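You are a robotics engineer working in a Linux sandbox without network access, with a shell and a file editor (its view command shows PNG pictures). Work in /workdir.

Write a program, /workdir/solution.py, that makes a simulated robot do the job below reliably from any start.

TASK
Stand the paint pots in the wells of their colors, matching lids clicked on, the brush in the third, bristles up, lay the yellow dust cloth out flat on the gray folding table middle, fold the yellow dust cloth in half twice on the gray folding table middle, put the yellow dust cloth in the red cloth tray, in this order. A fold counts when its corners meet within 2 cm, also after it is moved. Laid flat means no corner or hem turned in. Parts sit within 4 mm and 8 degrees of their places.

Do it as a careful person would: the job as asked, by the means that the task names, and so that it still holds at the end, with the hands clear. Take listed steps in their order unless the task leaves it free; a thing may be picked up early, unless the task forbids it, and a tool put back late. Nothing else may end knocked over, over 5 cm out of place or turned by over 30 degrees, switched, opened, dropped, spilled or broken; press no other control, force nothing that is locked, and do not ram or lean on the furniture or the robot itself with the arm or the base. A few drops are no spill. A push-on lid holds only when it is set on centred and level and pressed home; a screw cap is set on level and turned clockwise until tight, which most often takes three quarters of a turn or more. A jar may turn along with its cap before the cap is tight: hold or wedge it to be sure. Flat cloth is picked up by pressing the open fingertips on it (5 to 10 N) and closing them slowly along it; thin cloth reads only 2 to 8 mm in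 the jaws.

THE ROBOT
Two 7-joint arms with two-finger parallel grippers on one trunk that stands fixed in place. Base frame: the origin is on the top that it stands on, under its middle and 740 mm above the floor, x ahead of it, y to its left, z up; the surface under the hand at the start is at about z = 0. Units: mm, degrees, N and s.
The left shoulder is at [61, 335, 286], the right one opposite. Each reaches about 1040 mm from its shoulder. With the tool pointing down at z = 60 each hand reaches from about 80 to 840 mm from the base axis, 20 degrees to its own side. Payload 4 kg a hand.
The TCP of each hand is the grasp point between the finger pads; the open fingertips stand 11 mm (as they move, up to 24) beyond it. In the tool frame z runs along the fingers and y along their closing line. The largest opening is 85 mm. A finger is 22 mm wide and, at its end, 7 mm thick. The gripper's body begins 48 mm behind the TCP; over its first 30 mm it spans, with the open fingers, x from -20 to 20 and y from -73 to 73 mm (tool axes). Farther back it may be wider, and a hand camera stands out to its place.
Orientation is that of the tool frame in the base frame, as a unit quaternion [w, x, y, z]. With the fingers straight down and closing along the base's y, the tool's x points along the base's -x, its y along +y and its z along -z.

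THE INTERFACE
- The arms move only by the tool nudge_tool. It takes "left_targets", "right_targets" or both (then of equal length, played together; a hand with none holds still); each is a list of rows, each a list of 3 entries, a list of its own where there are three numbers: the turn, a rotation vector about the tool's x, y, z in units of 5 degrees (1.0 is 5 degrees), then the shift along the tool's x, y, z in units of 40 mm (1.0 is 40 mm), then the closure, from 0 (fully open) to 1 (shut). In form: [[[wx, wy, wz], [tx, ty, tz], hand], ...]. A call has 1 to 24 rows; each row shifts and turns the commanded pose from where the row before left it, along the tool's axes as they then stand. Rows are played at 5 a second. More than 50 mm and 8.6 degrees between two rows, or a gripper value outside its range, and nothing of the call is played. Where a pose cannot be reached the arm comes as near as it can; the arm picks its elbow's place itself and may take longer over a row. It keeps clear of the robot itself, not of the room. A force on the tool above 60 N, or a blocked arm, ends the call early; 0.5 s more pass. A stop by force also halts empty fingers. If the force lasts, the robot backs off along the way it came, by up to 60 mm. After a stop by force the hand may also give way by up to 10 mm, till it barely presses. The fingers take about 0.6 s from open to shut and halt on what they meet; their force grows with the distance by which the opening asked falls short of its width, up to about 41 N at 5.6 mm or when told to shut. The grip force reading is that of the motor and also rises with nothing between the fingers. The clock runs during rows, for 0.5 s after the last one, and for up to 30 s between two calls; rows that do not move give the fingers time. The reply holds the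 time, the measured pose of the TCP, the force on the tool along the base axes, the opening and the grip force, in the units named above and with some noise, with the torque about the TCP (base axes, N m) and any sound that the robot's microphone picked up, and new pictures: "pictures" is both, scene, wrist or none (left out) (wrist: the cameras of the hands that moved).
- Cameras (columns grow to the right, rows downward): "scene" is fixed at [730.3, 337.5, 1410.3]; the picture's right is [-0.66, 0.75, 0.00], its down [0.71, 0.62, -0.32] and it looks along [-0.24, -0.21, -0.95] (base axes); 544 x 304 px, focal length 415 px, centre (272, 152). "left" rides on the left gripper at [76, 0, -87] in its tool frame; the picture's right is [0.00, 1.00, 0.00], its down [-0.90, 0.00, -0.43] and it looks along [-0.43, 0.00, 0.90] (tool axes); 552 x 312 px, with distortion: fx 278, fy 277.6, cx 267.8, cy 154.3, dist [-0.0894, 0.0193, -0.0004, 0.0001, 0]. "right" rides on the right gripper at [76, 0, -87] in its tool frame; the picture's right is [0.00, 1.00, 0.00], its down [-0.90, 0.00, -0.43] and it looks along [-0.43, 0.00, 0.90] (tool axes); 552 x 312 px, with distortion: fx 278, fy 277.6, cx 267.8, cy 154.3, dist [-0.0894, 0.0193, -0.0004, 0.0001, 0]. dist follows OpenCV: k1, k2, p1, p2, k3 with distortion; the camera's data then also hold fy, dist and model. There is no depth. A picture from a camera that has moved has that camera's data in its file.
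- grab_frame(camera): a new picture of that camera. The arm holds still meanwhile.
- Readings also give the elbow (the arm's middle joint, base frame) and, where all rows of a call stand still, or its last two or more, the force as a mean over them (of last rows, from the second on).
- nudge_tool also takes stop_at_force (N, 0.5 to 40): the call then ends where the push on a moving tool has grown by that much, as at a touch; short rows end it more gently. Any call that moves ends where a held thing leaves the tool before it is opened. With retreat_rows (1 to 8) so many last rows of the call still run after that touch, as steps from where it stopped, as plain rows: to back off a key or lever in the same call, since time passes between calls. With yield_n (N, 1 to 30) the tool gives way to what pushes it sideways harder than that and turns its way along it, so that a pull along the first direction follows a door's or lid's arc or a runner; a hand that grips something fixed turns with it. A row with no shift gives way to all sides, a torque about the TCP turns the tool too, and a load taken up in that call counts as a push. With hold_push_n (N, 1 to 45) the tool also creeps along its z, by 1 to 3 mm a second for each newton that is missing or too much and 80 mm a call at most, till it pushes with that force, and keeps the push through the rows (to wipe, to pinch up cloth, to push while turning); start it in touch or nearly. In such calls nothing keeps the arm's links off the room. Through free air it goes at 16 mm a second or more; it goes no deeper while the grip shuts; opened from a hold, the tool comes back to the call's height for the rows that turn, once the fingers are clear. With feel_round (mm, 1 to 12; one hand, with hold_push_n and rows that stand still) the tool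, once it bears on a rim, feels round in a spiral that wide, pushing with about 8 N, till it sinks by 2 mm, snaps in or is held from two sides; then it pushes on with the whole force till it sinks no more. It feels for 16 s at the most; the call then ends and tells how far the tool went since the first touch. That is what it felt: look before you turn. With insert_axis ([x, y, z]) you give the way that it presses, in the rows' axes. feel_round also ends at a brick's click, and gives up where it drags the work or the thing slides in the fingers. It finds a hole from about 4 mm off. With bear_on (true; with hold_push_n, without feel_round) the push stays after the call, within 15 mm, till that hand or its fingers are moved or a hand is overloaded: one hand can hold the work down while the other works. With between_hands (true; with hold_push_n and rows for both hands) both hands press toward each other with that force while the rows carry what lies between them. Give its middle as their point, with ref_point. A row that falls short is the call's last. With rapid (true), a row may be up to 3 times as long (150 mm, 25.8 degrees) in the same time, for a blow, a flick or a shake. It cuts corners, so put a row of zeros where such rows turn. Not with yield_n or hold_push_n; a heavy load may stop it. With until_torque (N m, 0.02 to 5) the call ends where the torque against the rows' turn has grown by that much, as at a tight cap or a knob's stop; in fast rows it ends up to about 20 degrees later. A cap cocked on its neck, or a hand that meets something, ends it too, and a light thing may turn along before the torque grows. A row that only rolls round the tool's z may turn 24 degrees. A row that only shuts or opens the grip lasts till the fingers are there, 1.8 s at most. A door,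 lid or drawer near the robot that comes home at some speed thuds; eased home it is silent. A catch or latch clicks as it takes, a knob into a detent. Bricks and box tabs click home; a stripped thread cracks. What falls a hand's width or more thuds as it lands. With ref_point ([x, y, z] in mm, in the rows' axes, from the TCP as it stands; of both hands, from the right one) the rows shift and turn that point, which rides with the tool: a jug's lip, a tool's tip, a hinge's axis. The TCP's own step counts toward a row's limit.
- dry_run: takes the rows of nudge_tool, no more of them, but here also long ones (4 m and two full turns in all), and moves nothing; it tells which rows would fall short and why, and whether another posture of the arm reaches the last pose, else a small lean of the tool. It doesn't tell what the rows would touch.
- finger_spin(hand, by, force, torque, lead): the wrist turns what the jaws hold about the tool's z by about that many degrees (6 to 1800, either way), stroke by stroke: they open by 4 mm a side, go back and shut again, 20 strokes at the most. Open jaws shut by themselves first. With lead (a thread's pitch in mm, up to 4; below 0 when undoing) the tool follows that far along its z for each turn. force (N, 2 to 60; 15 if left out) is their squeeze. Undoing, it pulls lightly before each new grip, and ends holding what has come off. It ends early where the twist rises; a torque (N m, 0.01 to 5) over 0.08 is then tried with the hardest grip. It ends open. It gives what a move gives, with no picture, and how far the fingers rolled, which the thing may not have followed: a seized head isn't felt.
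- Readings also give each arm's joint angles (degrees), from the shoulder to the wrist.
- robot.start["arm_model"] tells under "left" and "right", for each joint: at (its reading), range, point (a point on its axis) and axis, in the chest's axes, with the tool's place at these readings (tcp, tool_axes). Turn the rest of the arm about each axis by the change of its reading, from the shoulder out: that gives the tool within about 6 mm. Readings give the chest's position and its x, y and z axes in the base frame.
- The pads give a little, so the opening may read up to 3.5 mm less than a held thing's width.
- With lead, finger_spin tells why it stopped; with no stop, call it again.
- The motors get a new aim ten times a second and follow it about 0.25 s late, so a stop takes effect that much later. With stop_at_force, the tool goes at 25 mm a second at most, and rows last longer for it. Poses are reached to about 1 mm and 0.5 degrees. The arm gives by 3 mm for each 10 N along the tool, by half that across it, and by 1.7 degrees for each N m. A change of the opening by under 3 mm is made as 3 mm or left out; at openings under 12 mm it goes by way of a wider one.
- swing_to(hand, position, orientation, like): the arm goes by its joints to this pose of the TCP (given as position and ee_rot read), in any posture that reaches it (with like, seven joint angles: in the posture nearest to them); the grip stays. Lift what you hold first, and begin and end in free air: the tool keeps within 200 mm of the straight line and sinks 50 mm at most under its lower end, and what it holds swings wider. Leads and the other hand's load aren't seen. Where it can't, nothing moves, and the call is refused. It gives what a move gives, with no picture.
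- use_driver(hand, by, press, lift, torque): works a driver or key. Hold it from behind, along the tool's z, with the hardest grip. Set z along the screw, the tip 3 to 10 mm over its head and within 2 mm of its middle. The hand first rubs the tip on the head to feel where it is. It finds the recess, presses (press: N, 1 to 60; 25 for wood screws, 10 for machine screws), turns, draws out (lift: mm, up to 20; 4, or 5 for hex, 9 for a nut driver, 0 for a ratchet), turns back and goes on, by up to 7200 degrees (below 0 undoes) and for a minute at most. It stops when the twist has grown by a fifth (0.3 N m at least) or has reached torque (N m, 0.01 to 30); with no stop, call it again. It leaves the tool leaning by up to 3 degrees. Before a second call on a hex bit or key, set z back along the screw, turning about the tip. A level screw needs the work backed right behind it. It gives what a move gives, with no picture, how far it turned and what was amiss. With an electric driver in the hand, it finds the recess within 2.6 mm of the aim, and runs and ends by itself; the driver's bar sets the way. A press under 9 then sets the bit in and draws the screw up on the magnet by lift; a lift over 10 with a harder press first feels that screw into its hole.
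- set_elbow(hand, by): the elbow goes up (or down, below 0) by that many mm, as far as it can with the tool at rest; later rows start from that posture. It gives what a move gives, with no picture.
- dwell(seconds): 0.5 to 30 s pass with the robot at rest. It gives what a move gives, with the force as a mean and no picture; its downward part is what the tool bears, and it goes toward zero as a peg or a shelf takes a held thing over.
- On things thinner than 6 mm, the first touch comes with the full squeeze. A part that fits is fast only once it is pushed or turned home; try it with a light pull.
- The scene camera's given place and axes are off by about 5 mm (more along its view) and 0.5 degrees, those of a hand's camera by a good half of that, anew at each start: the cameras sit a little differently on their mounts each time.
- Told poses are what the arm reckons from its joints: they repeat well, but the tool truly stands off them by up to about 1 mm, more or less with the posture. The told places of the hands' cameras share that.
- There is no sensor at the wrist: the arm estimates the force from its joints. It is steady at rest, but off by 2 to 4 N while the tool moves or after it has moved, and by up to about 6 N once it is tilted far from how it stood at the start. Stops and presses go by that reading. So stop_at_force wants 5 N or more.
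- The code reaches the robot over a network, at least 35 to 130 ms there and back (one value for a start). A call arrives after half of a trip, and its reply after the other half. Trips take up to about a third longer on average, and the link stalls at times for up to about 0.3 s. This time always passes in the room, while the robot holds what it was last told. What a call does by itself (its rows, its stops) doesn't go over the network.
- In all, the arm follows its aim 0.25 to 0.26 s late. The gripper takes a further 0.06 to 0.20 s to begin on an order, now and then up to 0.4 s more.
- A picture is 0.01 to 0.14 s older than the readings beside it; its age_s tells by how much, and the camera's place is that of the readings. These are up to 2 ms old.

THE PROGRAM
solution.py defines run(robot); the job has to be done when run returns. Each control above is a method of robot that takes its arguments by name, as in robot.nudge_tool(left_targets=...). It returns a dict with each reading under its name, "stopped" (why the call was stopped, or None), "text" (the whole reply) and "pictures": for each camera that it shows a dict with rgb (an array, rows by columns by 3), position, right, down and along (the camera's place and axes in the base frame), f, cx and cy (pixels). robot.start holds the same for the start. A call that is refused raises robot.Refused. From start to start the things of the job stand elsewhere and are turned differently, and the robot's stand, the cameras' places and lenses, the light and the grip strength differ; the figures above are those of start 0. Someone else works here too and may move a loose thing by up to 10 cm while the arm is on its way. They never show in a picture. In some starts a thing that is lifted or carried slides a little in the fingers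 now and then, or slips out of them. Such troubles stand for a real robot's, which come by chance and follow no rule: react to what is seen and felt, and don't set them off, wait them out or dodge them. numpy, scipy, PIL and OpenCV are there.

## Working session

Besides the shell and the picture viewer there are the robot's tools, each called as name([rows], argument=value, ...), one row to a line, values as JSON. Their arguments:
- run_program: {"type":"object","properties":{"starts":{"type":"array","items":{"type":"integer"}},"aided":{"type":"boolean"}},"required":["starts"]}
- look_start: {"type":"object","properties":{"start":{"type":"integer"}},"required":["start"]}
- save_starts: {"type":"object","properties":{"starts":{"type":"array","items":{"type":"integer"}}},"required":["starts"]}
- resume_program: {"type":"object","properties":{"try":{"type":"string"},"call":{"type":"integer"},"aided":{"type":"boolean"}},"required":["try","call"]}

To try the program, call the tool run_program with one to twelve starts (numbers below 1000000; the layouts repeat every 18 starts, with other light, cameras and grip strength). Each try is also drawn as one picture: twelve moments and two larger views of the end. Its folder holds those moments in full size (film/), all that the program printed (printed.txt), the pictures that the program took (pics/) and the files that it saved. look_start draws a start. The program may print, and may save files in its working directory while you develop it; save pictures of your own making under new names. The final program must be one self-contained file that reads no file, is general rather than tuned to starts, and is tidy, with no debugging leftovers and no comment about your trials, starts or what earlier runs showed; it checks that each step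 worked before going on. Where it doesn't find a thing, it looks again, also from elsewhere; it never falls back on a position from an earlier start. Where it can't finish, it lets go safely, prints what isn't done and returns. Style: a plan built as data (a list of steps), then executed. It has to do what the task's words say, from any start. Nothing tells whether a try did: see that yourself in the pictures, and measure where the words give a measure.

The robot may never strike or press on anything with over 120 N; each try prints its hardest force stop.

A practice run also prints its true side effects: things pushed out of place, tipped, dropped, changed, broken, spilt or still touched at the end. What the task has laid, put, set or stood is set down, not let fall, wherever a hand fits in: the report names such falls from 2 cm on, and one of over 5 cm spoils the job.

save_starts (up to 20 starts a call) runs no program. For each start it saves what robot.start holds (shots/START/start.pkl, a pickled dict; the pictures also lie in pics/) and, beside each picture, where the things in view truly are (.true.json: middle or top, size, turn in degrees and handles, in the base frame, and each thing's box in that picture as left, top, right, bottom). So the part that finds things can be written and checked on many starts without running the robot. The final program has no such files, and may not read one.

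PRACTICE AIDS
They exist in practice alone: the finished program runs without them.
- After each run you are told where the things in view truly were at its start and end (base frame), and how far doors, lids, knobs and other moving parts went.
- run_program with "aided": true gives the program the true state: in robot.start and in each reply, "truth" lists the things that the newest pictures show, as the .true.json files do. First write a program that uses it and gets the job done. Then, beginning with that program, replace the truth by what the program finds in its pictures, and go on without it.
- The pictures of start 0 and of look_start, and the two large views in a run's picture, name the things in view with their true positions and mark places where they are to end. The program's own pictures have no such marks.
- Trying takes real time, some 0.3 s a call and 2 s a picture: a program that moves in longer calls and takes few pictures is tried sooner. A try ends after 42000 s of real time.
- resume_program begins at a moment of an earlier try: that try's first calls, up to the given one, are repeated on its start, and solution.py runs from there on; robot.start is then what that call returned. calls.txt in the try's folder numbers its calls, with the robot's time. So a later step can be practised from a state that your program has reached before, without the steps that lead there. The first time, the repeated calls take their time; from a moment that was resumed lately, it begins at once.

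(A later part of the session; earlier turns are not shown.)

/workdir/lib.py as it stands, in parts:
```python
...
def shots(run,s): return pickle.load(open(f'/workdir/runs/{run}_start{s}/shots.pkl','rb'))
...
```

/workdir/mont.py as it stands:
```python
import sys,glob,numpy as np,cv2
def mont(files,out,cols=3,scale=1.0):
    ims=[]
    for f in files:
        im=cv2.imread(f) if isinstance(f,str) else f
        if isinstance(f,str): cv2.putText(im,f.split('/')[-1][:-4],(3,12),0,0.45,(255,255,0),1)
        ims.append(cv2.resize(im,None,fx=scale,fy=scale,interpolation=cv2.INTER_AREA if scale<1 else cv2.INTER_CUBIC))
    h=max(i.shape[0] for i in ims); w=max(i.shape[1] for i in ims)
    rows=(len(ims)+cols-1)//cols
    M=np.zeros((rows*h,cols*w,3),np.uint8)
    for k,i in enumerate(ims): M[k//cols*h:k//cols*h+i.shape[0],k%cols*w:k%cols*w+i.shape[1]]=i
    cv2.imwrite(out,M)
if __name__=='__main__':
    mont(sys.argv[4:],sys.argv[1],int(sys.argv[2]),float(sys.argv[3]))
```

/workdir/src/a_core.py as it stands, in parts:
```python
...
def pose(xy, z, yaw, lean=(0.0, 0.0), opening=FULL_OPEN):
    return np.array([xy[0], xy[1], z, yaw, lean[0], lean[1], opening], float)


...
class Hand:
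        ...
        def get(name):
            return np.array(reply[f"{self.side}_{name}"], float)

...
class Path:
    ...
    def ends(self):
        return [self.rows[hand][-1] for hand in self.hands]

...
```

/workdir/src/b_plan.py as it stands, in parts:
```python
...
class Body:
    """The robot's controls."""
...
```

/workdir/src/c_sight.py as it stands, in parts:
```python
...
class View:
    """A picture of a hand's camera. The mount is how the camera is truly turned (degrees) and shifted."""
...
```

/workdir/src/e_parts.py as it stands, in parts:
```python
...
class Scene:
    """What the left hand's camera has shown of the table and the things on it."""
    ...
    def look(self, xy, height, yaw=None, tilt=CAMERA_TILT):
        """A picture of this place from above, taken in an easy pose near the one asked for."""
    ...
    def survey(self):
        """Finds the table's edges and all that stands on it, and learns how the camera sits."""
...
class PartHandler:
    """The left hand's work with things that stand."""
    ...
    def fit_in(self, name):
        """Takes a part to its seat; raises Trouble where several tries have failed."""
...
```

```bash
cd /workdir; cat src/x5.py src/x6.py; cat lib.py show.py t_heap.py
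```

```text
def tray_blocks(t):
    P = rectangle(t['centre'][:2], t['yaw'], 220, 190)
    return [block(P[i], P[i - 1], 3, 30) for i in range(4)]

def fold_hold(Q, i, opening, inset, height=2, upright=12, **kw):
    """crease through the middles of sides i and i+2 of the quad"""
    Q = np.roll(Q, -i, 0); a, b = (Q[0] + Q[1]) / 2, (Q[2] + Q[3]) / 2; u = unit(b - a)
    length = (apart(Q[0], Q[1]) + apart(Q[2], Q[3])) / 2
    return Hold([Grip(a + u * inset, bearing(u) + 90, opening, height=height, upright=upright), Grip(b - u * inset, bearing(u) + 90, opening, height=height, upright=upright)],
                apart(a, b) - 2 * inset - 2, length / 2 - opening / 2, inset, **kw)
def longside(Q): return int(apart(Q[1], Q[2]) > apart(Q[0], Q[1]))
def corner_hold(C, i, j, side, other, opening, **kw):
    c = C.mean(0); grips = [Grip(C[k] + unit(unit(C[k-1] - C[k]) + unit(C[(k+1) % 4] - C[k])) * opening / 2, bearing(unit(C[k-1] - C[k]) + unit(C[(k+1) % 4] - C[k])), opening, 20) for k in (i, j)]
    lead = opening / 2 * 0.707
    return Hold(grips, side - 2 * lead - 2, other - lead - opening / 4, lead, bearing(c - (C[i] + C[j]) / 2), **kw)
def edge_grips(Q, d, inset, height, roll=25):
    """Q[0], Q[1]: the ends of the edge"""
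    u = unit(Q[1] - Q[0]); e = across(u); e *= np.sign((Q.mean(0) - Q[0]) @ e); op = d + 10
    return [Grip(p + e * (d - op / 2), bearing(e), op, 0, height, roll=roll, upright=6) for p in (Q[0] + u * inset, Q[1] - u * inset)]
def crease_hold(Q, d, **kw):
    g = edge_grips(Q, d, 18, 5)
    return Hold(g, apart(g[0].xy, g[1].xy) - 1, 135 - d, d, g[0].heading, width=165, **kw)
def turn_over(H, Q, d, lean, over):
    """Q[0], Q[1] go onto Q[3], Q[2]"""
    grips = edge_grips(Q, d, 14, 2.5); e = heading(grips[0].heading); u = unit(Q[1] - Q[0]); best = (1000,)
    for cost, taken in H.pinches(grips):
        fl, sp = {}, {}
        for h, (g, w) in taken.items():
            i = int(g is grips[1]); goal = Q[3 - i] + u * 14 * (1 - 2 * i) - e * (d - over)
            fl[h] = np.array([pose(g.held + (goal - g.held) * f, z, w[-1, 3], opening=0) for f, z in ((.12, 36), (.32, 68), (.55, 80), (.78, 58), (.94, 30), (1, 20), (1.16, 36))])
        leans = easy_leans({h: k[:, :3] for h, k in fl.items()}, np.outer([.15, -.1, -.45, -.8, -1, -1, -1], e * lean))
        for h, (g, w) in taken.items():
            fl[h][:, 4:6] = leans[h]; fl[h] = np.vstack([w[-1:], by_tips(fl[h])])
        best = min(best, (cost + H.body.rate({h: k[None] for h, k in fl.items()})[0], taken, fl, e), key=lambda o: o[0])
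    if 4 < best[0] < 1000:
        c, fl = H.body.polish(best[2], np.array([0, .02, .02, .02, .02, .05, .2, .1])); best = (c + 1, best[1], fl, e)
    return best

def run(robot):
    b = Body(robot); L, R = b.hands
    T = {t['name']: t for t in robot.start['truth']}
    C = np.array(T['yellow dust cloth']['own_corners'])[:, :2]
    mid = np.array(T['pot holder']['centre'][:2]) - (400, 34); tray = T['red cloth tray']; tc = np.array(tray['centre'][:2])
    b.blocks = lambda: tray_blocks(tray) + [block(mid + (400, 30), mid + (460, 30), 27, 67), block(mid + (340, 30), mid + (340, 30), 12, 95), block(mid + (345, 34), mid + (455, 34), 45, 22)]
    H = ClothHandler(b, mid)
    V = [12, 28, 48, 46, 84, 64, 120, 138, 156, 174, 192, 210].index(START)
    d2, rel, d4 = (24, 30, 44)[V % 3], V % 4, (30, 40)[V // 6]
    carry = (V // 3) % 2; log('VARIANT', d2, rel, d4, carry)
    def see(hand, tag):
        for cam in (hand.side, 'scene', b.other(hand).side):
            c = truth(b, cam, tag).get('yellow dust cloth')
            if c: return np.array(c['own_corners'])[:, :2], np.array(c['corners'])[:, :2]
    def look(tag, at, hand=L):
        yaw = 50 if hand is L else -20
        b.travel({hand: view_pose(at + heading(yaw) * -30, 330, yaw), b.other(hand): b.rest_pose(b.other(hand))})
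        return see(hand, tag)
    def take(taken, flights, tag, watch):
        H.pinch(taken, flights, lambda s: [truth(b, h.side, tag + s) for h in taken if watch]); log('GRIP', tag, [h.opening for h in taken])
    def do(holds, tag, watch=False, opening=44, **kw):
        plans = [(p, h) for h in holds for p in [H.plan(h, **kw)] if p]
        if not plans: log('NO PLAN', tag); return None
        (cost, taken, flights, shape), hold = min(plans, key=lambda p: p[0][0])
        log('PLAN', tag, round(cost, 1), 'cpu', 0, shape.round().tolist(), 'out', H.outside(shape).round(2), {h.side: w[-1].round().tolist() for h, (g, w) in taken.items()})
        take(taken, flights, tag, watch)
        H.fly(flights)
        if watch: [truth(b, h.side, tag + 'h') for h in taken]
        H.let_go(list(taken), opening)
        return shape
    def result(tag, C, f):
        D = C - C.mean(0)
        log('RES', tag, 'spread', round(max(apart(p, q) for p in C for q in C)), 'along', (D @ f).round(), 'side', (D @ across(f)).round())
    def first(Q, m):
        return np.roll(Q, -int(np.argmin([apart((Q[i] + Q[(i + 1) % 4]) / 2, m) for i in range(4)])), 0)
    def to_tray(P):
        hold = crease_hold(P, d4, release=(20, -30)); rows, shapes = [], []
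        for k in range(4):
            course = tray['yaw'] + 90 * k; centre = tc + heading(course) * (8, -2)[k % 2]
            rows.append((k % 2 * 0.5, *(centre + heading(course) * (67.5 - d4)), course)); shapes.append(rectangle(centre, course, 135, 165))
        D = hold.drop
        return hold, dict(landings=(np.array(rows), np.array(shapes)), profile=np.array([(0, D + 45), (40, D + 2), (D / 2 + 50, D / 2 + 4), (D + 16, 34), (D + 38, 4)]))
    lean = (40, 25, 40, 10)[rel]
    def second(S):
        options = []
        for Q in (np.roll(S, -i, 0) for i in range(4)):
            if apart(Q[0], Q[1]) < 220:
                o = turn_over(H, Q, d2, lean, 0); P = np.array([(Q[0] + Q[3]) / 2, (Q[1] + Q[2]) / 2, Q[2], Q[3]])
                if o[0] < 50: options.append((o[0] + (o[3][1] > 0) * 2, *o[1:], P))
        return min(options, key=lambda o: o[0]) if options else (100,)
    f1 = lambda Q: fold_hold(Q, longside(Q), 40, 12, release=(18, -35), bias=2, after=lambda Q: second(Q)[0])
    b.travel({L: b.rest_pose(L), R: b.rest_pose(R)})
    def only(hold, centres, courses):
        length, width = hold.drop + hold.lead, hold.span + 2 * hold.lead
        return (np.array([(0, *(np.array(c) + heading(a) * (length / 2 - hold.lead)), a) for c in centres for a in courses]), np.array([rectangle(c, a, length, width) for c in centres for a in courses]))
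    hold = corner_hold(C, 3, 2, 270, 330, 40, release=(18, 0), after=lambda Q: H.ease(f1(Q).grips))
    rows, shapes = H.landings(hold); k = abs(wrap(rows[:, 3], 180)) < 50
    shape = do([hold], 'drape1', landings=(rows[k], shapes[k]))
    C, Q = see(L, 'flat1')
    u = unit(C[3] + C[2] - C[0] - C[1]); F = np.array([C[0], C[1], C[1] + u * 329, C[0] + u * 329])
    if min(apart(C[0], C[3]), apart(C[1], C[2])) < 300: F = np.array([C[3] - u * 325, C[2] - u * 325, C[2] + u * 4, C[3] + u * 4])
    shape = do([f1(F)], 'fold1', landings=only(f1(F), [(290, 30), (290, 70)], [0]))
    if shape is None: return
    C, Q = see(L, 'fold1'); log('RES fold1', (C[3] - C[0]).round(), (C[2] - C[1]).round())
    K = [(C[0] + C[3]) / 2, (C[1] + C[2]) / 2]; w = unit(across(K[1] - K[0])); w *= np.sign((Q.mean(0) - K[0]) @ w)
    depth = min(166, ((Q - K[0]) @ w).max())
    o = second(np.array([K[0], K[0] + w * depth, K[1] + w * depth, K[1]]))
    if o[0] >= 100: log('NO PLAN fold2'); return
    c, taken, fl, e, P = o; hands = list(taken)
    log('PLAN', 'fold2', round(c, 1), 'cpu', 0, P.round().tolist(), 'e', e, {h.side: k[-2].round().tolist() for h, k in fl.items()})
    take(taken, fl, 'fold2', True)
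    b.play(Path(*hands).through([fl[h][1:5] for h in hands], 110).through([fl[h][5:7] for h in hands], 70).wait(1)); [truth(b, h.side, 'fold2h') for h in hands]
    op = (44, 44, 16, 36)[rel]
    b.play(Path(*hands).to(*[moved(h.aim, dz=max(0, (op / 2 + 7) * math.sin(math.radians(abs(h.aim[4:6] @ e))) - 11), opening=op) for h in hands], rows=3).wait(2)); [truth(b, h.side, 'fold2o') for h in hands]
    p = Path(*hands)
    if rel in (1, 3):
        p.to(*[tip_pose(tip_of(h.aim)[:2] + e * 8, 17 if rel == 1 else 13, h.aim[3], h.aim[4:6] - e * (h.aim[4:6] @ e), op) for h in hands], speed=70)
        p.to(*[moved(q, e * (d2 + 12)) for q in p.ends()], speed=70)
    else:
        p.to(*[moved(h.aim, e * (d2 + 5), 12) for h in hands], speed=70)
    b.play(p.up(40, speed=110).up(70))
    C, Q = look('fold2', P.mean(0)); result('fold2', C, e)
    P = first(Q, (P[0] + P[1]) / 2)
    if carry == 0:
        hold, kw = to_tray(P); shape = do([hold], 'tray', True, 30, **kw)
        if shape is None: shape = do([hold], 'tray', True, 30)
    else:
        i = int(apart(P[1], C.mean(0)) > apart(P[0], C.mean(0))); P = P if i == 0 else P[[1, 0, 3, 2]]
        inward = bearing(unit(P[1] - P[0]) + unit(P[3] - P[0])); dd = d4 + 8; op = dd + 8
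        grip = Grip(P[0] + heading(inward) * (dd - op / 2), inward, op, 0, 5, roll=25, upright=6); chir = np.sign(across(P[1] - P[0]) @ (P[3] - P[0]))
        hold = Hold([grip], 0, 208 - dd, 0, inward, release=(20, -25)); rows = []
        for k in range(4):
            a = tray['yaw'] + 90 * k; K = tc - heading(a) * 82 - heading(a + 90 * chir) * 68; inw = a + 45 * chir
            rows.append((k % 2 * 1.0, *(K + heading(inw) * dd), inw + 180))
        shape = do([hold], 'tray', True, 30, landings=(np.array(rows), np.array([rectangle(tc + 50 * k, r[3], 100, 100) for k, r in enumerate(rows)])), profile=glide(hold.drop) + (0, 4))
    if shape is None: return
    C, Q = look('tray', tc if carry or shape.mean(0)[0] > 450 else shape.mean(0), R); result('tray', C, unit(shape[3] - shape[0]))
def tray_blocks(t):
    P = rectangle(t['centre'][:2], t['yaw'], 220, 190)
    return [block(P[i], P[i - 1], 3, 30) for i in range(4)]
def fold_hold(Q, i, opening, inset, height=2, upright=12, **kw):
    Q = np.roll(Q, -i, 0); a, b = (Q[0] + Q[1]) / 2, (Q[2] + Q[3]) / 2; u = unit(b - a)
    length = (apart(Q[0], Q[1]) + apart(Q[2], Q[3])) / 2
    return Hold([Grip(a + u * inset, bearing(u) + 90, opening, height=height, upright=upright), Grip(b - u * inset, bearing(u) + 90, opening, height=height, upright=upright)],
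                apart(a, b) - 2 * inset - 2, length / 2 - opening / 2, inset, **kw)
def longside(Q): return int(apart(Q[1], Q[2]) > apart(Q[0], Q[1]))
def corner_hold(C, i, j, side, other, opening, **kw):
    c = C.mean(0); grips = [Grip(C[k] + unit(unit(C[k-1] - C[k]) + unit(C[(k+1) % 4] - C[k])) * opening / 2, bearing(unit(C[k-1] - C[k]) + unit(C[(k+1) % 4] - C[k])), opening, 20) for k in (i, j)]
    lead = opening / 2 * 0.707
    return Hold(grips, side - 2 * lead - 2, other - lead - opening / 4, lead, bearing(c - (C[i] + C[j]) / 2), **kw)
def edge_grips(Q, d, inset, height, roll=25):
    u = unit(Q[1] - Q[0]); e = across(u); e *= np.sign((Q.mean(0) - Q[0]) @ e); op = d + 10
    return [Grip(p + e * (d - op / 2), bearing(e), op, 0, height, roll=roll, upright=6) for p in (Q[0] + u * inset, Q[1] - u * inset)]
def s_hold(Q, d, z):
    g = edge_grips(Q, d, 14, 2.5); D = 270 - d; h = 22
    return Hold(g, apart(g[0].xy, g[1].xy) - 1, D, 14, g[0].heading, flip=True, release=(z, 0), lies=(d, 135 - d),
                profile=np.array([(0, D + 18), (70, D - 22), (D / 2 + 58, D / 2), (D + 2, 64), (h + 130, 76), (h + d + 42, 60), (h + d + 12, 38), (h + d, 0)]))

def rigid(b, T, mid, tray):
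    L = b.left; P = PartHandler(b); hc = mid + (400, 34)
    parts = {n: Part(n, w, h, g, np.array(T[n]['centre'][:2])) for n, w, h, g in (('green paint pot', 44, 50, 24), ('cream paint pot', 44, 50, 24), ('green pot lid', 51, 13, 2.5), ('cream pot lid', 51, 13, 2.5), ('stubby touch-up brush', 21, 92, 40))}
    fixed = tray_blocks(tray) + [block(hc + (-58, 0), hc + (58, 0), 48, 22)]
    heap = [block(*[T['yellow dust cloth']['centre'][:2]] * 2, 110, 55)]
    b.things = lambda: fixed + [p.block for p in parts.values()]
    def shot(tag):
        t = truth(b, 'left', tag); SHOTS[-1]['pose'] = L.pose.copy()
        for n, p in parts.items():
            if n in t: p.xy = np.array(t[n]['centre'][:2])
        return t
    b.travel({L: view_pose((500, 260), 450, 0), b.right: b.rest_pose(b.right)}); shot('survey')
    b.travel({L: view_pose((540, 150), 400, 0)}); shot('survey')
    for yaw, tilt, h in ((-100, 20, 230), (-10, 25, 220), (80, 20, 230), (10, 5, 220)):
        b.travel({L: view_pose(hc, h, yaw, tilt)}); shot('holder')
    for n, dx, rim, floor in (('green paint pot', -5, 22, 4), ('cream paint pot', 61, 22, 4), ('green pot lid', -5, 54, 44), ('cream pot lid', 61, 54, 44), ('stubby touch-up brush', -65, 22, 4)):
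        p = parts[n]; goal = hc + (dx, -8.2); log('PART', n)
        for attempt in range(3):
            others = fixed + heap + [q.block for q in parts.values() if q is not p and apart(q.xy, goal) > 10]
            pick, place, lean = P.holds(p, goal, rim, 0, others); log('HOLD', pick, place, lean)
            was = p.xy.copy(); low = p.held_at(p.xy, 0, pick, lean, 85)
            b.travel({L: moved(low, dz=max(105, p.height + 35) - p.grip)}); shot('hover ' + n)
            if apart(was, p.xy) < 10: break
        low = p.held_at(p.xy, 0, pick, lean, 26)
        b.play(Path(L).to(moved(low, dz=p.height - p.grip + 14))); shot('near ' + n)
        b.play(Path(L).to(low, speed=70).wait(1)); shot('around ' + n)
        b.play(Path(L).grip(p.width - (7 if 'lid' in n else 3.5), 2).wait(2)); shot('grip ' + n)
        hover = moved(p.held_at(goal, rim + 12, place, lean), opening=L.aim[6])
        P.carry(p, hover, rim + 12, others); t = shot('held ' + n); log('TRUE', t.get(n))
        b.play(Path(L).to(moved(hover, dz=floor - rim - 15), speed=25), stop_at_force=6)
        foot = lambda: L.pose[2] - hover[2] + rim + 12
        log('FOOT', n, round(foot(), 1))
        if foot() > (52.5 if 'lid' in n else floor + 8):
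            b.play(Path(L).wait(3), hold_push_n=10, feel_round=5); log('FOOT felt', round(foot(), 1))
        if 'lid' in n:
            for f in (20, 32, 45):
                b.heard = ''; b.play(Path(L).wait(8), hold_push_n=f); log('FOOT push', f, round(foot(), 1), 'click' in b.heard)
                if 'click' in b.heard: break
            b.play(Path(L).to(moved(L.pose, opening=L.aim[6]), rows=2))
        shot('set ' + n)
        b.play(Path(L).grip(p.width + 14, 2).wait(1).up(max(60, p.height - p.grip + 20), speed=120)); t = shot('left ' + n); log('TRUE', t.get(n)); p.foot = floor

def run(robot):
    b = Body(robot); L, R = b.hands
    T = {t['name']: t for t in robot.start['truth']}
    C = np.array(T['yellow dust cloth']['own_corners'])[:, :2]
    mid = np.array(T['pot holder']['centre'][:2]) - (400, 34); tray = T['red cloth tray']; tc = np.array(tray['centre'][:2])
    edge = mid[1] + 450; b.table = table_top(edge)
    V = [12, 28, 48, 46, 84, 64, 120, 138, 156, 174, 192, 210].index(START)
    d2, zrel, end, style = (44, 52)[V % 2], (14, 24)[V // 2 % 2], -1 if V % 3 == 2 else 1, V // 6
    depth, th, thr = (24, 32)[V % 2 ^ V // 2 % 2], (65, 80)[V // 3 % 2], (25, 38)[V // 2 % 2 ^ V // 6]
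    log('VARIANT d', d2, 'z', zrel, 'end', end, 'style', style, 'depth', depth, 'th', th, thr)
    rigid(b, T, mid, tray)
    b.things = lambda: tray_blocks(tray) + [block(mid + (395, 26), mid + (461, 26), 27, 60), block(mid + (335, 26), mid + (335, 26), 12, 97), block(mid + (345, 34), mid + (455, 34), 45, 22)]
    H = ClothHandler(b, mid)
    def see(hand, tag):
        for cam in (hand.side, 'scene', b.other(hand).side):
            c = truth(b, cam, tag).get('yellow dust cloth')
            if c: see.C = np.array(c['own_corners']); return np.array(c['own_corners'])[:, :2], np.array(c['corners'])[:, :2]
    def look(tag, at, hand=L, yaw=None, h=330):
        yaw = (50 if hand is L else -20) if yaw is None else yaw
        b.travel({hand: view_pose(at + heading(yaw) * -30, h, yaw), b.other(hand): b.rest_pose(b.other(hand))})
        return see(hand, tag)
    def do(hold, tag, opening=44, **kw):
        p = H.plan(hold, **kw)
        if not p: log('NO PLAN', tag); return None
        cost, taken, flights, shape = p
        log('PLAN', tag, round(cost, 1), 'cpu', 0, shape.round().tolist(), 'out', H.outside(shape).round(2), {h.side: w[-1].round().tolist() for h, (g, w) in taken.items()})
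        H.pinch(taken, flights); log('GRIP', tag, [h.opening for h in taken]); H.fly(flights); H.let_go(list(taken), opening)
        return shape
    def result(tag, f):
        C = see.C; D = (C - C.mean(0))[:, :2]
        log('RES', tag, 'spread', round(max(np.linalg.norm(p - q) for p in C for q in C)), 'along', (D @ f).round(), 'side', (D @ across(f)).round(), 'z', C[:, 2])
    f1 = lambda Q: fold_hold(Q, longside(Q), 40, 12, release=(18, -35), bias=2)
    b.travel({L: b.rest_pose(L), R: b.rest_pose(R)}); C, Q = see(L, 'heap')
    def only(hold, centres, courses):
        length, width = sum(hold.lies), hold.width
        return (np.array([(0, *(np.array(c) + heading(a) * (length / 2 - hold.lies[1])), a) for c in centres for a in courses]), np.array([rectangle(c, a, length, width) for c in centres for a in courses]))
    hold = corner_hold(C, 3, 2, 270, 330, 40, release=(18, 0), after=lambda Q: H.ease(f1(Q).grips))
    rows, shapes = H.landings(hold); k = abs(wrap(rows[:, 3], 180)) < 50
    shape = do(hold, 'drape1', landings=(rows[k], shapes[k]))
    C, Q = see(L, 'flat1')
    if V in (0, 5):
        at = C[3] + unit(C.mean(0) - C[3]) * 22; low = tip_pose(at, 3, 0)
        b.travel({R: moved(low, dz=60)}); b.play(Path(R).to(low, speed=100)); b.play(Path(R).wait(12), hold_push_n=15); b.play(Path(R).up(130)); C, Q = see(R, 'pressed')
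    u = unit(C[3] + C[2] - C[0] - C[1]); F = np.array([C[0], C[1], C[1] + u * 329, C[0] + u * 329])
    if min(apart(C[0], C[3]), apart(C[1], C[2])) < 300: F = np.array([C[3] - u * 325, C[2] - u * 325, C[2] + u * 4, C[3] + u * 4])
    shape = do(f1(F), 'fold1', landings=only(f1(F), [(290, 30), (290, 70)], [0]))
    if shape is None: return
    C, Q = see(L, 'fold1'); log('RES fold1', (C[3] - C[0]).round(), (C[2] - C[1]).round())
    K = sorted([(C[0] + C[3]) / 2, (C[1] + C[2]) / 2], key=lambda p: -end * p[1]); w = unit(across(K[1] - K[0])); w *= np.sign((Q.mean(0) - K[0]) @ w)
    far = [0, 3] if apart(C[0], K[1]) < 50 else [1, 2]
    wide = min(166, ((Q - K[0]) @ w).max()); S = np.array([K[0], K[0] + w * wide, K[1] + w * wide, K[1]])
    for attempt in range(2):
        hold = s_hold(S, d2, zrel); rows, shapes = H.landings(hold); k = abs(wrap(rows[:, 3] - hold.body)) < 40
        p = H.plan(hold, (rows[k], shapes[k]))
        if not p: log('NO PLAN fold2'); return
        cost, taken, fl, shape = p; hands = list(taken); e = unit(shape[0] - shape[3])
        log('PLAN', 'fold2', round(cost, 1), 'cpu', 0, shape.round().tolist(), 'e', e, {h.side: k[-1].round().tolist() for h, k in fl.items()})
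        H.pinch(taken, fl); log('GRIP fold2', [h.opening for h in hands]); [truth(b, h.side, 'fold2c') for h in hands]
        if attempt or min(h.opening for h in hands) > 4 or isinstance(robot.start, dict) and 'Fake' in str(type(robot)): break
        p = Path(*hands).to(*[moved(tip_pose(g.held, 7, fl[h][0, 3], h.aim[4:6], 0)) for h, (g, _) in taken.items()], speed=60)
        b.play(p.to(*[moved(fl[h][0], dz=5) for h in hands], rows=5).up(60)); see(L, 'back'); d2 += 8
    part = lambda i, j: [fl[h][i:j] for h in hands]
    b.play(Path(*hands).through(part(1, 2), 130).through(part(2, 7), 190).wait(4))
    b.play(Path(*hands).through(part(7, 10), 140).wait(1).through(part(10, 11), 110).wait(1))
    C, Q = see(L, 'fold2l'); truth(b, 'right', 'fold2l')
    corner = [h for h in hands if taken[h][0] is hold.grips[0]][0]; inward = unit(tip_of(fl[b.other(corner)][-1]) - tip_of(fl[corner][-1]))[:2]
    fix = C[far].mean(0) + e * d2 + inward * 14 - tip_of(fl[corner][-1])[:2]; log('FIX', fix @ e, fix @ inward, (C[far[0]] - C[far[1]]))
    fix = np.clip(fix, -25, 25)
    for h in hands: fl[h][11:, :2] += fix
    b.play(Path(*hands).through(part(11, 13), 100).through(part(13, 14), 60).wait(1)); [truth(b, h.side, 'fold2h') for h in hands]
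    b.play(Path(*hands).to(*[moved(h.aim, -e * 27, opening=58) for h in hands], rows=4).wait(2)); [truth(b, h.side, 'fold2o') for h in hands]
    b.play(Path(*hands).up(40, speed=110).up(70))
    C, Q = look('fold2', shape.mean(0)); result('fold2', -e)
    # to the edge
    def stack(C, Q):
        S = np.median(C, 0); i = int(np.argmin([apart(q, S) for q in Q])); K = Q[i - 2]
        return S, unit(S - K), np.sign(across(S - K) @ (Q[i - 1] - Q[i - 3])) * np.sign(apart(Q[i], Q[i - 1]) - apart(Q[i], Q[i - 3]))
    S, g, chir = stack(C, Q); phi = 120; turn = wrap(phi - bearing(g))
    goal = np.array([400, edge + depth * .866 + 13]); back, op = ((104, 80), (70, 56))[style]
    ways = []
    for yaw in L.yaws(S, bearing(g) + 90 * (1 - style)):
        for bow in (0, 50, 100):
            for lean in (0, -8, 8):
                p0, p1 = S - g * back, goal - heading(phi) * back
                ways.append([tip_pose(p0 + (p1 - p0) * f + (bow * k, 0), z, yaw + turn * t, heading(yaw + turn * t) * lean, op) for f, k, t, z in ((0, 0, 0, 130), (0, 0, 0, 7), (.3, .8, .45, 7), (.65, 1, .9, 7), (1, 0, 1, 7))] + [np.full(7, bow / 50 + abs(lean) / 4)])
    ways = np.array(ways); cost = b.rate({L: ways[:, :-1]}) + ways[:, -1, 0]; way = ways[np.argmin(cost), :-1]; log('PLAN drag', round(cost.min(), 1), 'cpu', 0, rectangle(goal - heading(phi) * 106, phi + 39, 165, 135).round().tolist(), turn, way[1])
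    b.travel({L: way[0]}); b.play(Path(L).to(moved(way[1], dz=22)).to(way[1], speed=50)); b.play(Path(L).wait(5), hold_push_n=9)
    p = Path(L).through([way[2:] + (L.aim - way[1]) * np.eye(7)[2]], 90); R_ = p.rows[L]
    for i in range(0, len(R_) - 1, 24):
        q = Path(L); q.rows[L] += [r + (L.aim - R_[i]) * np.eye(7)[2] for r in R_[i + 1:i + 25]]; b.play(q, hold_push_n=9); truth(b, 'left', 'drag')
    b.play(Path(L).up(30, speed=80).up(70))
    C, Q = look('edge', goal - heading(phi) * 50, L, 30, 250); result('edge', heading(phi))
    S, g, _ = stack(C, Q); log('EDGE over', S[1] - edge, 'bearing', bearing(g)); phi = bearing(g)
    at = S - g * depth; short = edge + 11 * abs(g[0]) + 4 - at[1]
    if short > 0: at = at + g * short / g[1]
    D = 213 - apart(at, S); options = []
    for k in range(4):
        a = tray['yaw'] + 90 * k; course = phi + wrap(a + chir * 39.3 - phi); f = heading(course); slack = np.array([(214, 184), (184, 214)][k % 2]) - (165, 135); end_ = tc + f * (D - 106.5) - spun((slack / 2 - np.minimum(20, slack / 2)) * np.sign(spun(f, -a)), a)
        for side in (-90, 90):
            for la, tr in itertools.product((20, 32, 44), (thr, 25, 16)):
                prof = [(10, D + 125, la), (10, D + 50, la), (42, D + 2, la), (D / 2 + 52, D / 2 + 4, (la + tr) / 2), (D + 18, 38, tr), (D + 36, 12, tr)]
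                keys = [tip_pose(at, 4, phi + side, -g * th), tip_pose(at - g * 5, 50, phi + side, -g * (th - 15)), tip_pose(at - g * 50, 160, phi + side, -g * 40), tip_pose(at - g * 110, D + 125, phi + side, -g * 20)]
                keys += [tip_pose(end_ + f * (x - D - 36), z, course + side, -f * l) for x, z, l in prof]
                options.append((keys, f, abs(la - 30) / 20 + (thr - tr) / 2, rectangle(tc, a, 165, 135)))
    cost = b.rate({L: np.array([o[0] for o in options])}) + [o[2] for o in options]; keys, f, _, shape = options[np.argmin(cost)]; keys = np.array(keys)
    log('PLAN tray', round(cost.min(), 1), 'cpu', 0, shape.round().tolist(), keys[0], keys[-1])
    log('PLAN parts', 0, [{k: round(float(v[0])) for k, v in Rehearsal(L, [o[0]], b.blocks()).parts.items() if v[0] > 1} for o in options[::3]]) if 'Fake' in str(type(robot)) and cost.min() > 50 else 0
    if cost.min() > 400: return
    near = moved(keys[0], g * 55, opening=70)
    b.travel({L: moved(near, dz=135)}); b.play(Path(L).to(near)); truth(b, 'left', 'traya')
    b.play(Path(L).to(moved(keys[0], opening=70), speed=70).wait(1)); truth(b, 'left', 'trayb')
    b.play(Path(L).grip(14, 4).grip(0).wait(2)); log('GRIP tray', L.opening); truth(b, 'left', 'trayc')
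    b.play(Path(L).through([keys[1:3]], 110).through([keys[3:5]], 190).through([keys[5:6]], 120).wait(5)); truth(b, 'right', 'hang'); truth(b, 'scene', 'hang')
    b.play(Path(L).through([keys[6:8]], 130).through([keys[8:]], 80).wait(1)); log('GRIP tray', L.opening); truth(b, 'left', 'trayh')
    A = axes_of(L.aim); up = A[:, 1] * np.sign(A[2, 1]); p = moved(L.aim, opening=32); p[:3] += up * 14
    b.play(Path(L).to(p, rows=3).wait(2)); truth(b, 'left', 'trayo')
    p = p.copy(); p[:3] -= A[:, 2] * 45
    b.play(Path(L).to(p, speed=70).up(90))
    truth(b, 'left', 'trayl')
    C, Q = look('tray', tc, R); result('tray', f)
import glob,pickle,numpy as np,cv2
from mont import mont
exec(''.join(open(f).read() for f in sorted(glob.glob('/workdir/src/[a-z]_*.py'))))
np.set_printoptions(precision=2,suppress=True,linewidth=200)
STARTS=(12,28,48,46,84,64,120,138,156,174,192,210)
def shots(run,s): return pickle.load(open(f'/workdir/runs/{run}_start{s}/shots.pkl','rb'))
def gray_of(S):
    sh=S[0]; v=View(sh['pic'],85,np.zeros(6),np.ones(3)); g,_,ok=v.plan(0,(500,340),140,5); return np.median(sample(v.rgb,v.pixels(np.dstack([g,0*g[...,0]])))[ok],0)
def view_of(sh,gray,mount=np.zeros(6)): return View(sh['pic'],sh['opening'][sh['camera']],mount,gray)
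def canvas(v,k=2,gain=110): return cv2.resize(np.clip(v.light[...,::-1]*gain,0,255).astype('u1'),None,fx=k,fy=k,interpolation=cv2.INTER_CUBIC)
def dots(im,px,col=(255,0,0),k=2,r=1):
    for p in np.reshape(px,(-1,2)): cv2.circle(im,tuple(np.round(((p+.5)*k-.5)*16).astype(int).tolist()),r*16,col,-1,cv2.LINE_AA,4)
def all_parts(): return [Pot('green paint pot','green'),Pot('cream paint pot','cream'),Lid('green pot lid','green'),Lid('cream pot lid','cream'),Brush('stubby touch-up brush','handle')]
def layout(n):
    import json; T={}
    for f in glob.glob(f'/workdir/shots/{n%18}/**/*.true.json',recursive=True):
        d=json.load(open(f)); d=d if isinstance(d,list) else d.get('things',d)
        for t in d: T[t['name']]=t
    return T
def sheet_img(sh,label='',half=230,res=1.15,C=None,extra=None):
    c=sh.centre; g=np.arange(-half,half,res); X,Y=np.meshgrid(c[0]-g,c[1]-g,indexing='ij'); v=sh.view
    im=np.clip(sample(v.light,v.pixels(np.dstack([X,Y,0*X+2])))[...,::-1]*140,0,255).astype('u1').copy()
    to=lambda p:(int(round((c[1]-p[1]+half)/res)),int(round((c[0]-p[0]+half)/res)))
    for p in sh.outline[::5]: cv2.circle(im,to(p),0,(0,0,255),-1)
    for k,p in enumerate(C if C is not None else []): cv2.circle(im,to(p),2,(255,0,0),-1); cv2.putText(im,str(k),to(np.array(p[:2])+(-12,0)),0,.4,(255,255,255))
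    cv2.putText(im,label,(3,12),0,.45,(255,255,0),1)
    return im,to
import sys,glob,pickle,numpy as np,cv2
from mont import mont
def project(pic,P):
    R=np.array([pic['right'],pic['down'],pic['along']]); c=(np.asarray(P,float)-pic['position'])@R.T
    x=c[...,:2]/c[...,2:]
    if 'dist' in pic:
        k=pic['dist']; r2=(x**2).sum(-1,keepdims=True); x=x*(1+k[0]*r2+k[1]*r2**2)
    return x*[pic['f'],pic.get('fy',pic['f'])]+[pic['cx'],pic['cy']]
def cloth_view(sh,label,half=220,res=1.25,centre=None):
    c=sh['truth'].get('yellow dust cloth')
    if centre is None: centre=c['centre'] if c else (220,60)
    g=np.arange(-half,half,res); X,Y=np.meshgrid(centre[0]-g,centre[1]-g,indexing='ij')
    uv=project(sh['pic'],np.dstack([X,Y,0*X])).astype('f4')
    im=cv2.remap(sh['pic']['rgb'][...,::-1].copy(),uv[...,0],uv[...,1],cv2.INTER_CUBIC)
    im=np.clip(im*1.4,0,255).astype('u1')
    if c:
        o=sh['pic']['position']
        for k,p in enumerate(c['own_corners']):
            p=np.array(p); p=o+(p-o)*o[2]/(o[2]-p[2])
            q=(int((centre[1]-p[1]+half)/res),int((centre[0]-p[0]+half)/res)); cv2.circle(im,q,2,(255,0,0),-1); cv2.putText(im,str(k),(q[0]+4,q[1]),0,.4,(255,255,255),1)
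        label+=f" {c['lies_open']} top{c['top_z']:.0f}"
    cv2.putText(im,label,(3,12),0,.45,(255,255,0),1)
    return im
if __name__=='__main__':
    run,tags,half,res,cols=sys.argv[1],sys.argv[2].split(','),float(sys.argv[3]),float(sys.argv[4]),int(sys.argv[5])
    only=sys.argv[6:] 
    ims=[]
    for d in sorted(glob.glob(f'runs/{run}_start*'),key=lambda s:int(s.split('start')[1].split('_')[0])):
        if only and d.split('start')[1] not in only: continue
        import os
        if not os.path.exists(d+'/shots.pkl'): continue
        for sh in pickle.load(open(d+'/shots.pkl','rb')):
            if sh['tag'] in tags and sh['camera']!='scene': ims.append(cloth_view(sh,d.split('start')[1]+' '+sh['tag'],half,res))
    mont(ims,'v/a.png',cols)
from lib import *
import time
ims=[]
for s in (0,1,3,4,5,6,7,10,11,12,15,16):
    S=shots('005',s); sh=[x for x in S if x['tag']=='top'][0]; sh['opening']={'right':85}
    v=View(sh['pic'],85,np.zeros(6),np.ones(3)); g=np.median(v.rgb[v.clear>0],0); v.balance(g)
    T=sh['truth']['yellow dust cloth']; t=time.time(); h=Sheet(v,T['centre']); h.view=v; K=h.corners(); t=time.time()-t
    im,to=sheet_img(h,f'{s} {h.whole} {h.area/89100:.2f} {t:.2f}s',C=T['own_corners'])
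    for k in K: cv2.line(im,to(k.xy),to(k.xy+heading(k.inward)*40),(0,255,0)); cv2.putText(im,f'{k.trust:.2f}',to(k.xy-heading(k.inward)*15),0,.45,(0,0,0))
    ims.append(im)
mont(ims,'v/a.png',4)
```

```bash
cd /workdir; cat fake.py t_fake.py build.sh; cat > src/dev.py <<'EOF'

# ---------------------------------------------------------------- DEV
import pickle, time, os, sys, traceback
np.set_printoptions(precision=1, suppress=True, linewidth=200)
_play, _swing = Body.play, Body.swing
START = int(os.getcwd().split('start')[-1].split('_')[0]) if 'start' in os.getcwd().split('/')[-1] else -1
def log(*a):
    with open('log.txt', 'a') as f: _print(*a, file=f)
_print = print
def print(*a):
    log('PRINT', *a); _print(*a)
def _state(self, h, want):
    log('    ', h.side[0], ' '.join(f'{v:.1f}' for v in h.pose), '| err', ' '.join(f'{v:.1f}' for v in (h.pose - want)[:4]), '| F', ' '.join(f'{v:.1f}' for v in h.force), '| q', *np.degrees(h.joints).round().astype(int))
def _text(self):
    extra = [l for l in self.reply['text'].split('\n') if not l.startswith(('left', 'right', 'chest', 'clock', 'stopped', 'stops so'))]
    if extra: log('     TEXT', extra)
def _who(n=2):
    f, names = sys._getframe(n), []
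    while f and len(names) < 3: names.append(f.f_code.co_name); f = f.f_back
    return '<'.join(names)
def _logged(self, path, **o):
    t = time.time(); want = dict(zip(path.hands, path.ends()))
    r = _play(self, path, **o)
    log(f"[{self.reply['clock']:.1f}] {_who()} rows {len(path.rows[path.hands[0]])-1} real {time.time()-t:.0f} {o or ''} {(r or '')[:110]}")
    for h in path.hands: _state(self, h, want[h])
    _text(self)
    return r
def _swung(self, hand, goal):
    t = time.time(); r = _swing(self, hand, goal)
    log(f"[{self.reply['clock']:.1f}] SWING real {time.time()-t:.0f} {r or ''}"); _state(self, hand, goal); _text(self)
    return r
_elbow = Body.right_elbow
def _elbowed(self, hand):
    q = hand.joints.copy(); t = self.reply['clock']; _elbow(self, hand)
    if t != self.reply['clock']: log(f"[{self.reply['clock']:.1f}] ELBOW from", np.degrees(q).round()); _state(self, hand, hand.aim); _text(self)
Body.play, Body.swing, Body.right_elbow = _logged, _swung, _elbowed
SHOTS = []
class Spy:
    """keeps every picture with the truth beside it"""
    def __init__(self, robot): self.r = robot; self.scene = None; self.tag = ''
    def __getattr__(self, n): return getattr(self.r, n)
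    def grab_frame(self, camera):
        r = self.r.grab_frame(camera=camera); T = {t['name']: t for t in r.get('truth', [])}; sc = self.scene
        sh = dict(n=len(SHOTS), tag=self.tag or _who(3), camera=camera, pic=r['pictures'][camera], truth=T, opening={h.side: h.opening for h in sc.body.hands},
                  mount=sc.mount.copy(), gray=sc.gray, pose=sc.hand.pose.copy(), clock=sc.body.reply['clock'])
        SHOTS.append(dict(truth=T, tag=sh['tag'])); self.tag = ''
        with open('shots.pk', 'ab') as f: pickle.dump(sh, f)
        c = T.get('yellow dust cloth')
        log('SHOT', sh['n'], sh['tag'], *(('CLOTH', np.array(c['own_corners']).astype(int).tolist(), 'open', c['lies_open'], 'top', c['top_z']) if c else ()))
        return r
def spied(robot):
    spy = Spy(robot); init = Scene.__init__
    def __init__(self, body): init(self, body); spy.scene = self
    Scene.__init__ = __init__
    return spy
def last(name):
    return next((s['truth'][name] for s in SHOTS[::-1] if name in s['truth']), None)
EOF
cat > src/x7.py <<'EOF'
NAMES = {'cream pot': 'cream paint pot', 'green pot': 'green paint pot', 'cream lid': 'cream pot lid', 'green lid': 'green pot lid', 'brush': 'stubby touch-up brush'}
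def run(robot):
    robot = spied(robot); b = Body(robot); sc = Scene(b)
    try:
        sc.survey()
        hc = np.array(last('pot holder')['centre'][:2])
        log('RES survey', b.reply['clock'], 'mid err', sc.middle - (hc - (400, 34)), 'holder', sc.holder.xy - hc, sc.holder.yaw, 'mount', np.round(sc.mount, 2).tolist(), 'tray', sc.tray.xy - last('red cloth tray')['centre'][:2], {n: p.xy is not None and (p.xy - last(NAMES[n])['centre'][:2]) for n, p in sc.parts.items()})
        P = PartHandler(sc)
        for n in ('cream pot', 'green pot', 'cream lid', 'green lid', 'brush'):
            try: P.fit_in(n)
            except Trouble as t: print(n, t)
            log('RES', n, b.reply['clock'], np.array(last(NAMES[n])['centre']) - np.r_[last('pot holder')['centre'][:2], 0])
        sc.heap = []
        for xy, h, yaw in ((sc.middle + (50, 0), 500, 0), (sc.middle + (30, 0), 380, -30), (sc.tray.xy, 380, -30)):
            sc.look(xy, h, yaw)
    except Exception:
        log('CRASH', traceback.format_exc()); _print('CRASH')
EOF
cat >> lib.py <<'EOF'
def load(run,s):
    out=[]
    with open(f'/workdir/runs/{run}_start{s}/shots.pk','rb') as f:
        while True:
            try: out.append(pickle.load(f))
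            except EOFError: break
    for sh in out:
        if sh['gray'] is None and len(out)>1: sh['gray']=out[1]['gray']
    return out
def seen(sh): return View(sh['pic'],sh['opening'][sh['camera']],sh['mount'],sh['gray'])
def starts_of(run): return sorted(int(d.split('start')[1]) for d in glob.glob(f'/workdir/runs/{run}_start*') if d.split('start')[1].isdigit())
EOF
./build.sh src/dev.py src/x7.py; python3 -c "import solution"
```

```text
"""A kinematic stand-in for the robot, to check plans offline."""
import pickle,numpy as np
from scipy.spatial.transform import Rotation
class Fake:
    class Refused(Exception): pass
    def __init__(s,n,M,truth=None):
        import glob,json
        s.start=pickle.load(open(f'/workdir/shots/{n%18}/start.pkl','rb')); s.M=M
        T={}
        for f in glob.glob(f'/workdir/shots/{n%18}/**/*.true.json',recursive=True):
            d=json.load(open(f)); d=d if isinstance(d,list) else d.get('things',d)
            for t in d: T[t['name']]=t
        s.T=T; s.start['truth']=list(T.values()); s.r=dict(s.start); s.r['text']=''; s.r['stopped']=None; s.r['clock']=0.
        s.h={k:M['Hand'](k,s.start) for k in('left','right')}
        s.st={k:[h.pose[:3].copy(),M['axes_of'](h.pose),h.joints.copy(),85.] for k,h in s.h.items()}
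    def out(s):
        for k,(p,R,q,w) in s.st.items():
            t,A,_,_=s.h[k].model.forward(q[None]); x,y,z,ww=Rotation.from_matrix(A[0]).as_quat()
            s.r.update({k+'_position':t[0],k+'_ee_rot':[ww,x,y,z],k+'_joint angles':np.degrees(q),k+'_gripper_width':max(w,3.)})
        return dict(s.r)
    def nudge_tool(s,left_targets=None,right_targets=None,**o):
        for k,rows in(('left',left_targets),('right',right_targets)):
            if rows is None: continue
            assert 1<=len(rows)<=24
            p,R,q,w=s.st[k]
            for a,t,c in rows:
                assert np.linalg.norm(a)*5<=8.6 and np.linalg.norm(t)*40<=50,(a,t)
                p=p+R@np.array(t)*40; R=R@Rotation.from_rotvec(np.array(a)*5,degrees=True).as_matrix(); w=85*(1-c)
                q=s.h[k].model.follow(q[None],s.M['pose_of'](p,R,0,w)[None],12)[0][0]
            s.st[k]=[p,R,q,w]
        s.r['clock']+=len(left_targets or right_targets)*.2+.6
        return s.out()
    def _up(s,k):
        p,R,q,w=s.st[k]; s.h[k].read(s.out()); s.st[k][2]=s.h[k].model.upright(s.h[k].pose[None])[0]
    def set_elbow(s,hand,by): s._up(hand); s.r['clock']+=2; return s.out()
    def swing_to(s,hand,position,orientation,like):
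        w,x,y,z=orientation; s.st[hand][:3]=np.array(position),Rotation.from_quat([x,y,z,w]).as_matrix(),np.radians(like); s.r['clock']+=6; return s.out()
    def grab_frame(s,camera): return dict(pictures=s.start['pictures'],truth=list(s.T.values()),text='')
import sys,os,numpy as np,time
os.environ['OMP_NUM_THREADS']='1'
from fake import Fake
src=open('solution.py').read(); os.makedirs('/tmp/fk',exist_ok=True); os.chdir('/tmp/fk')
for n in map(int,sys.argv[1:]):
    M={}; exec(src,M); M['START']=n; open('log.txt','w').close()
    r=Fake(n,M); H=M['ClothHandler']; plan=H.plan; last={}
    _log=M['log']
    def log(*a):
        _log(*a)
        if a[0].startswith('PLAN '): a=(*a[0].split(),*a[1:])
        if a[0]=='PLAN' and a[1]!='parts':
            Q=np.array(a[5]); c=r.T['yellow dust cloth']
            if M['longside'](Q)==0: Q=np.roll(Q,1,0)
            c['corners']=c['own_corners']=np.c_[Q,np.ones(4)].tolist()
            P=np.array(a[5])
            if a[1]=='drape1': c['own_corners']=np.c_[P[[3,2,1,0]],np.ones(4)].tolist()
            if a[1]=='fold1': c['own_corners']=np.c_[P[[3,2,2,3]],np.ones(4)].tolist()
            if a[1]=='fold2':
                i=2+int(P[3,0]<P[2,0]); c['own_corners']=np.c_[P[[i]*4],np.ones(4)].tolist(); c['corners']=np.c_[P,np.ones(4)].tolist()
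            if a[1]=='drag':
                i=np.argmax(P[:,1]); c['own_corners']=np.c_[P[[i]*4],np.ones(4)].tolist()
    M['log']=log; M['print']=lambda *a,**k:print(*a,**k) if k else None
    M['run'](r)
    L=open('log.txt').read().split('\n'); print('==',n,round(r.r['clock']),'s swings',sum('SWING' in l for l in L))
    for l in L:
        if 'PLAN' in l or 'HOLD' in l: print(l[:260].replace('.0,',',').replace('.0]',']'))
#!/bin/bash
# usage: build.sh [extra files...]
cd /workdir; cat src/[a-z]_*.py "$@" > solution.py; python3 -c "import ast;ast.parse(open('solution.py').read())"
```

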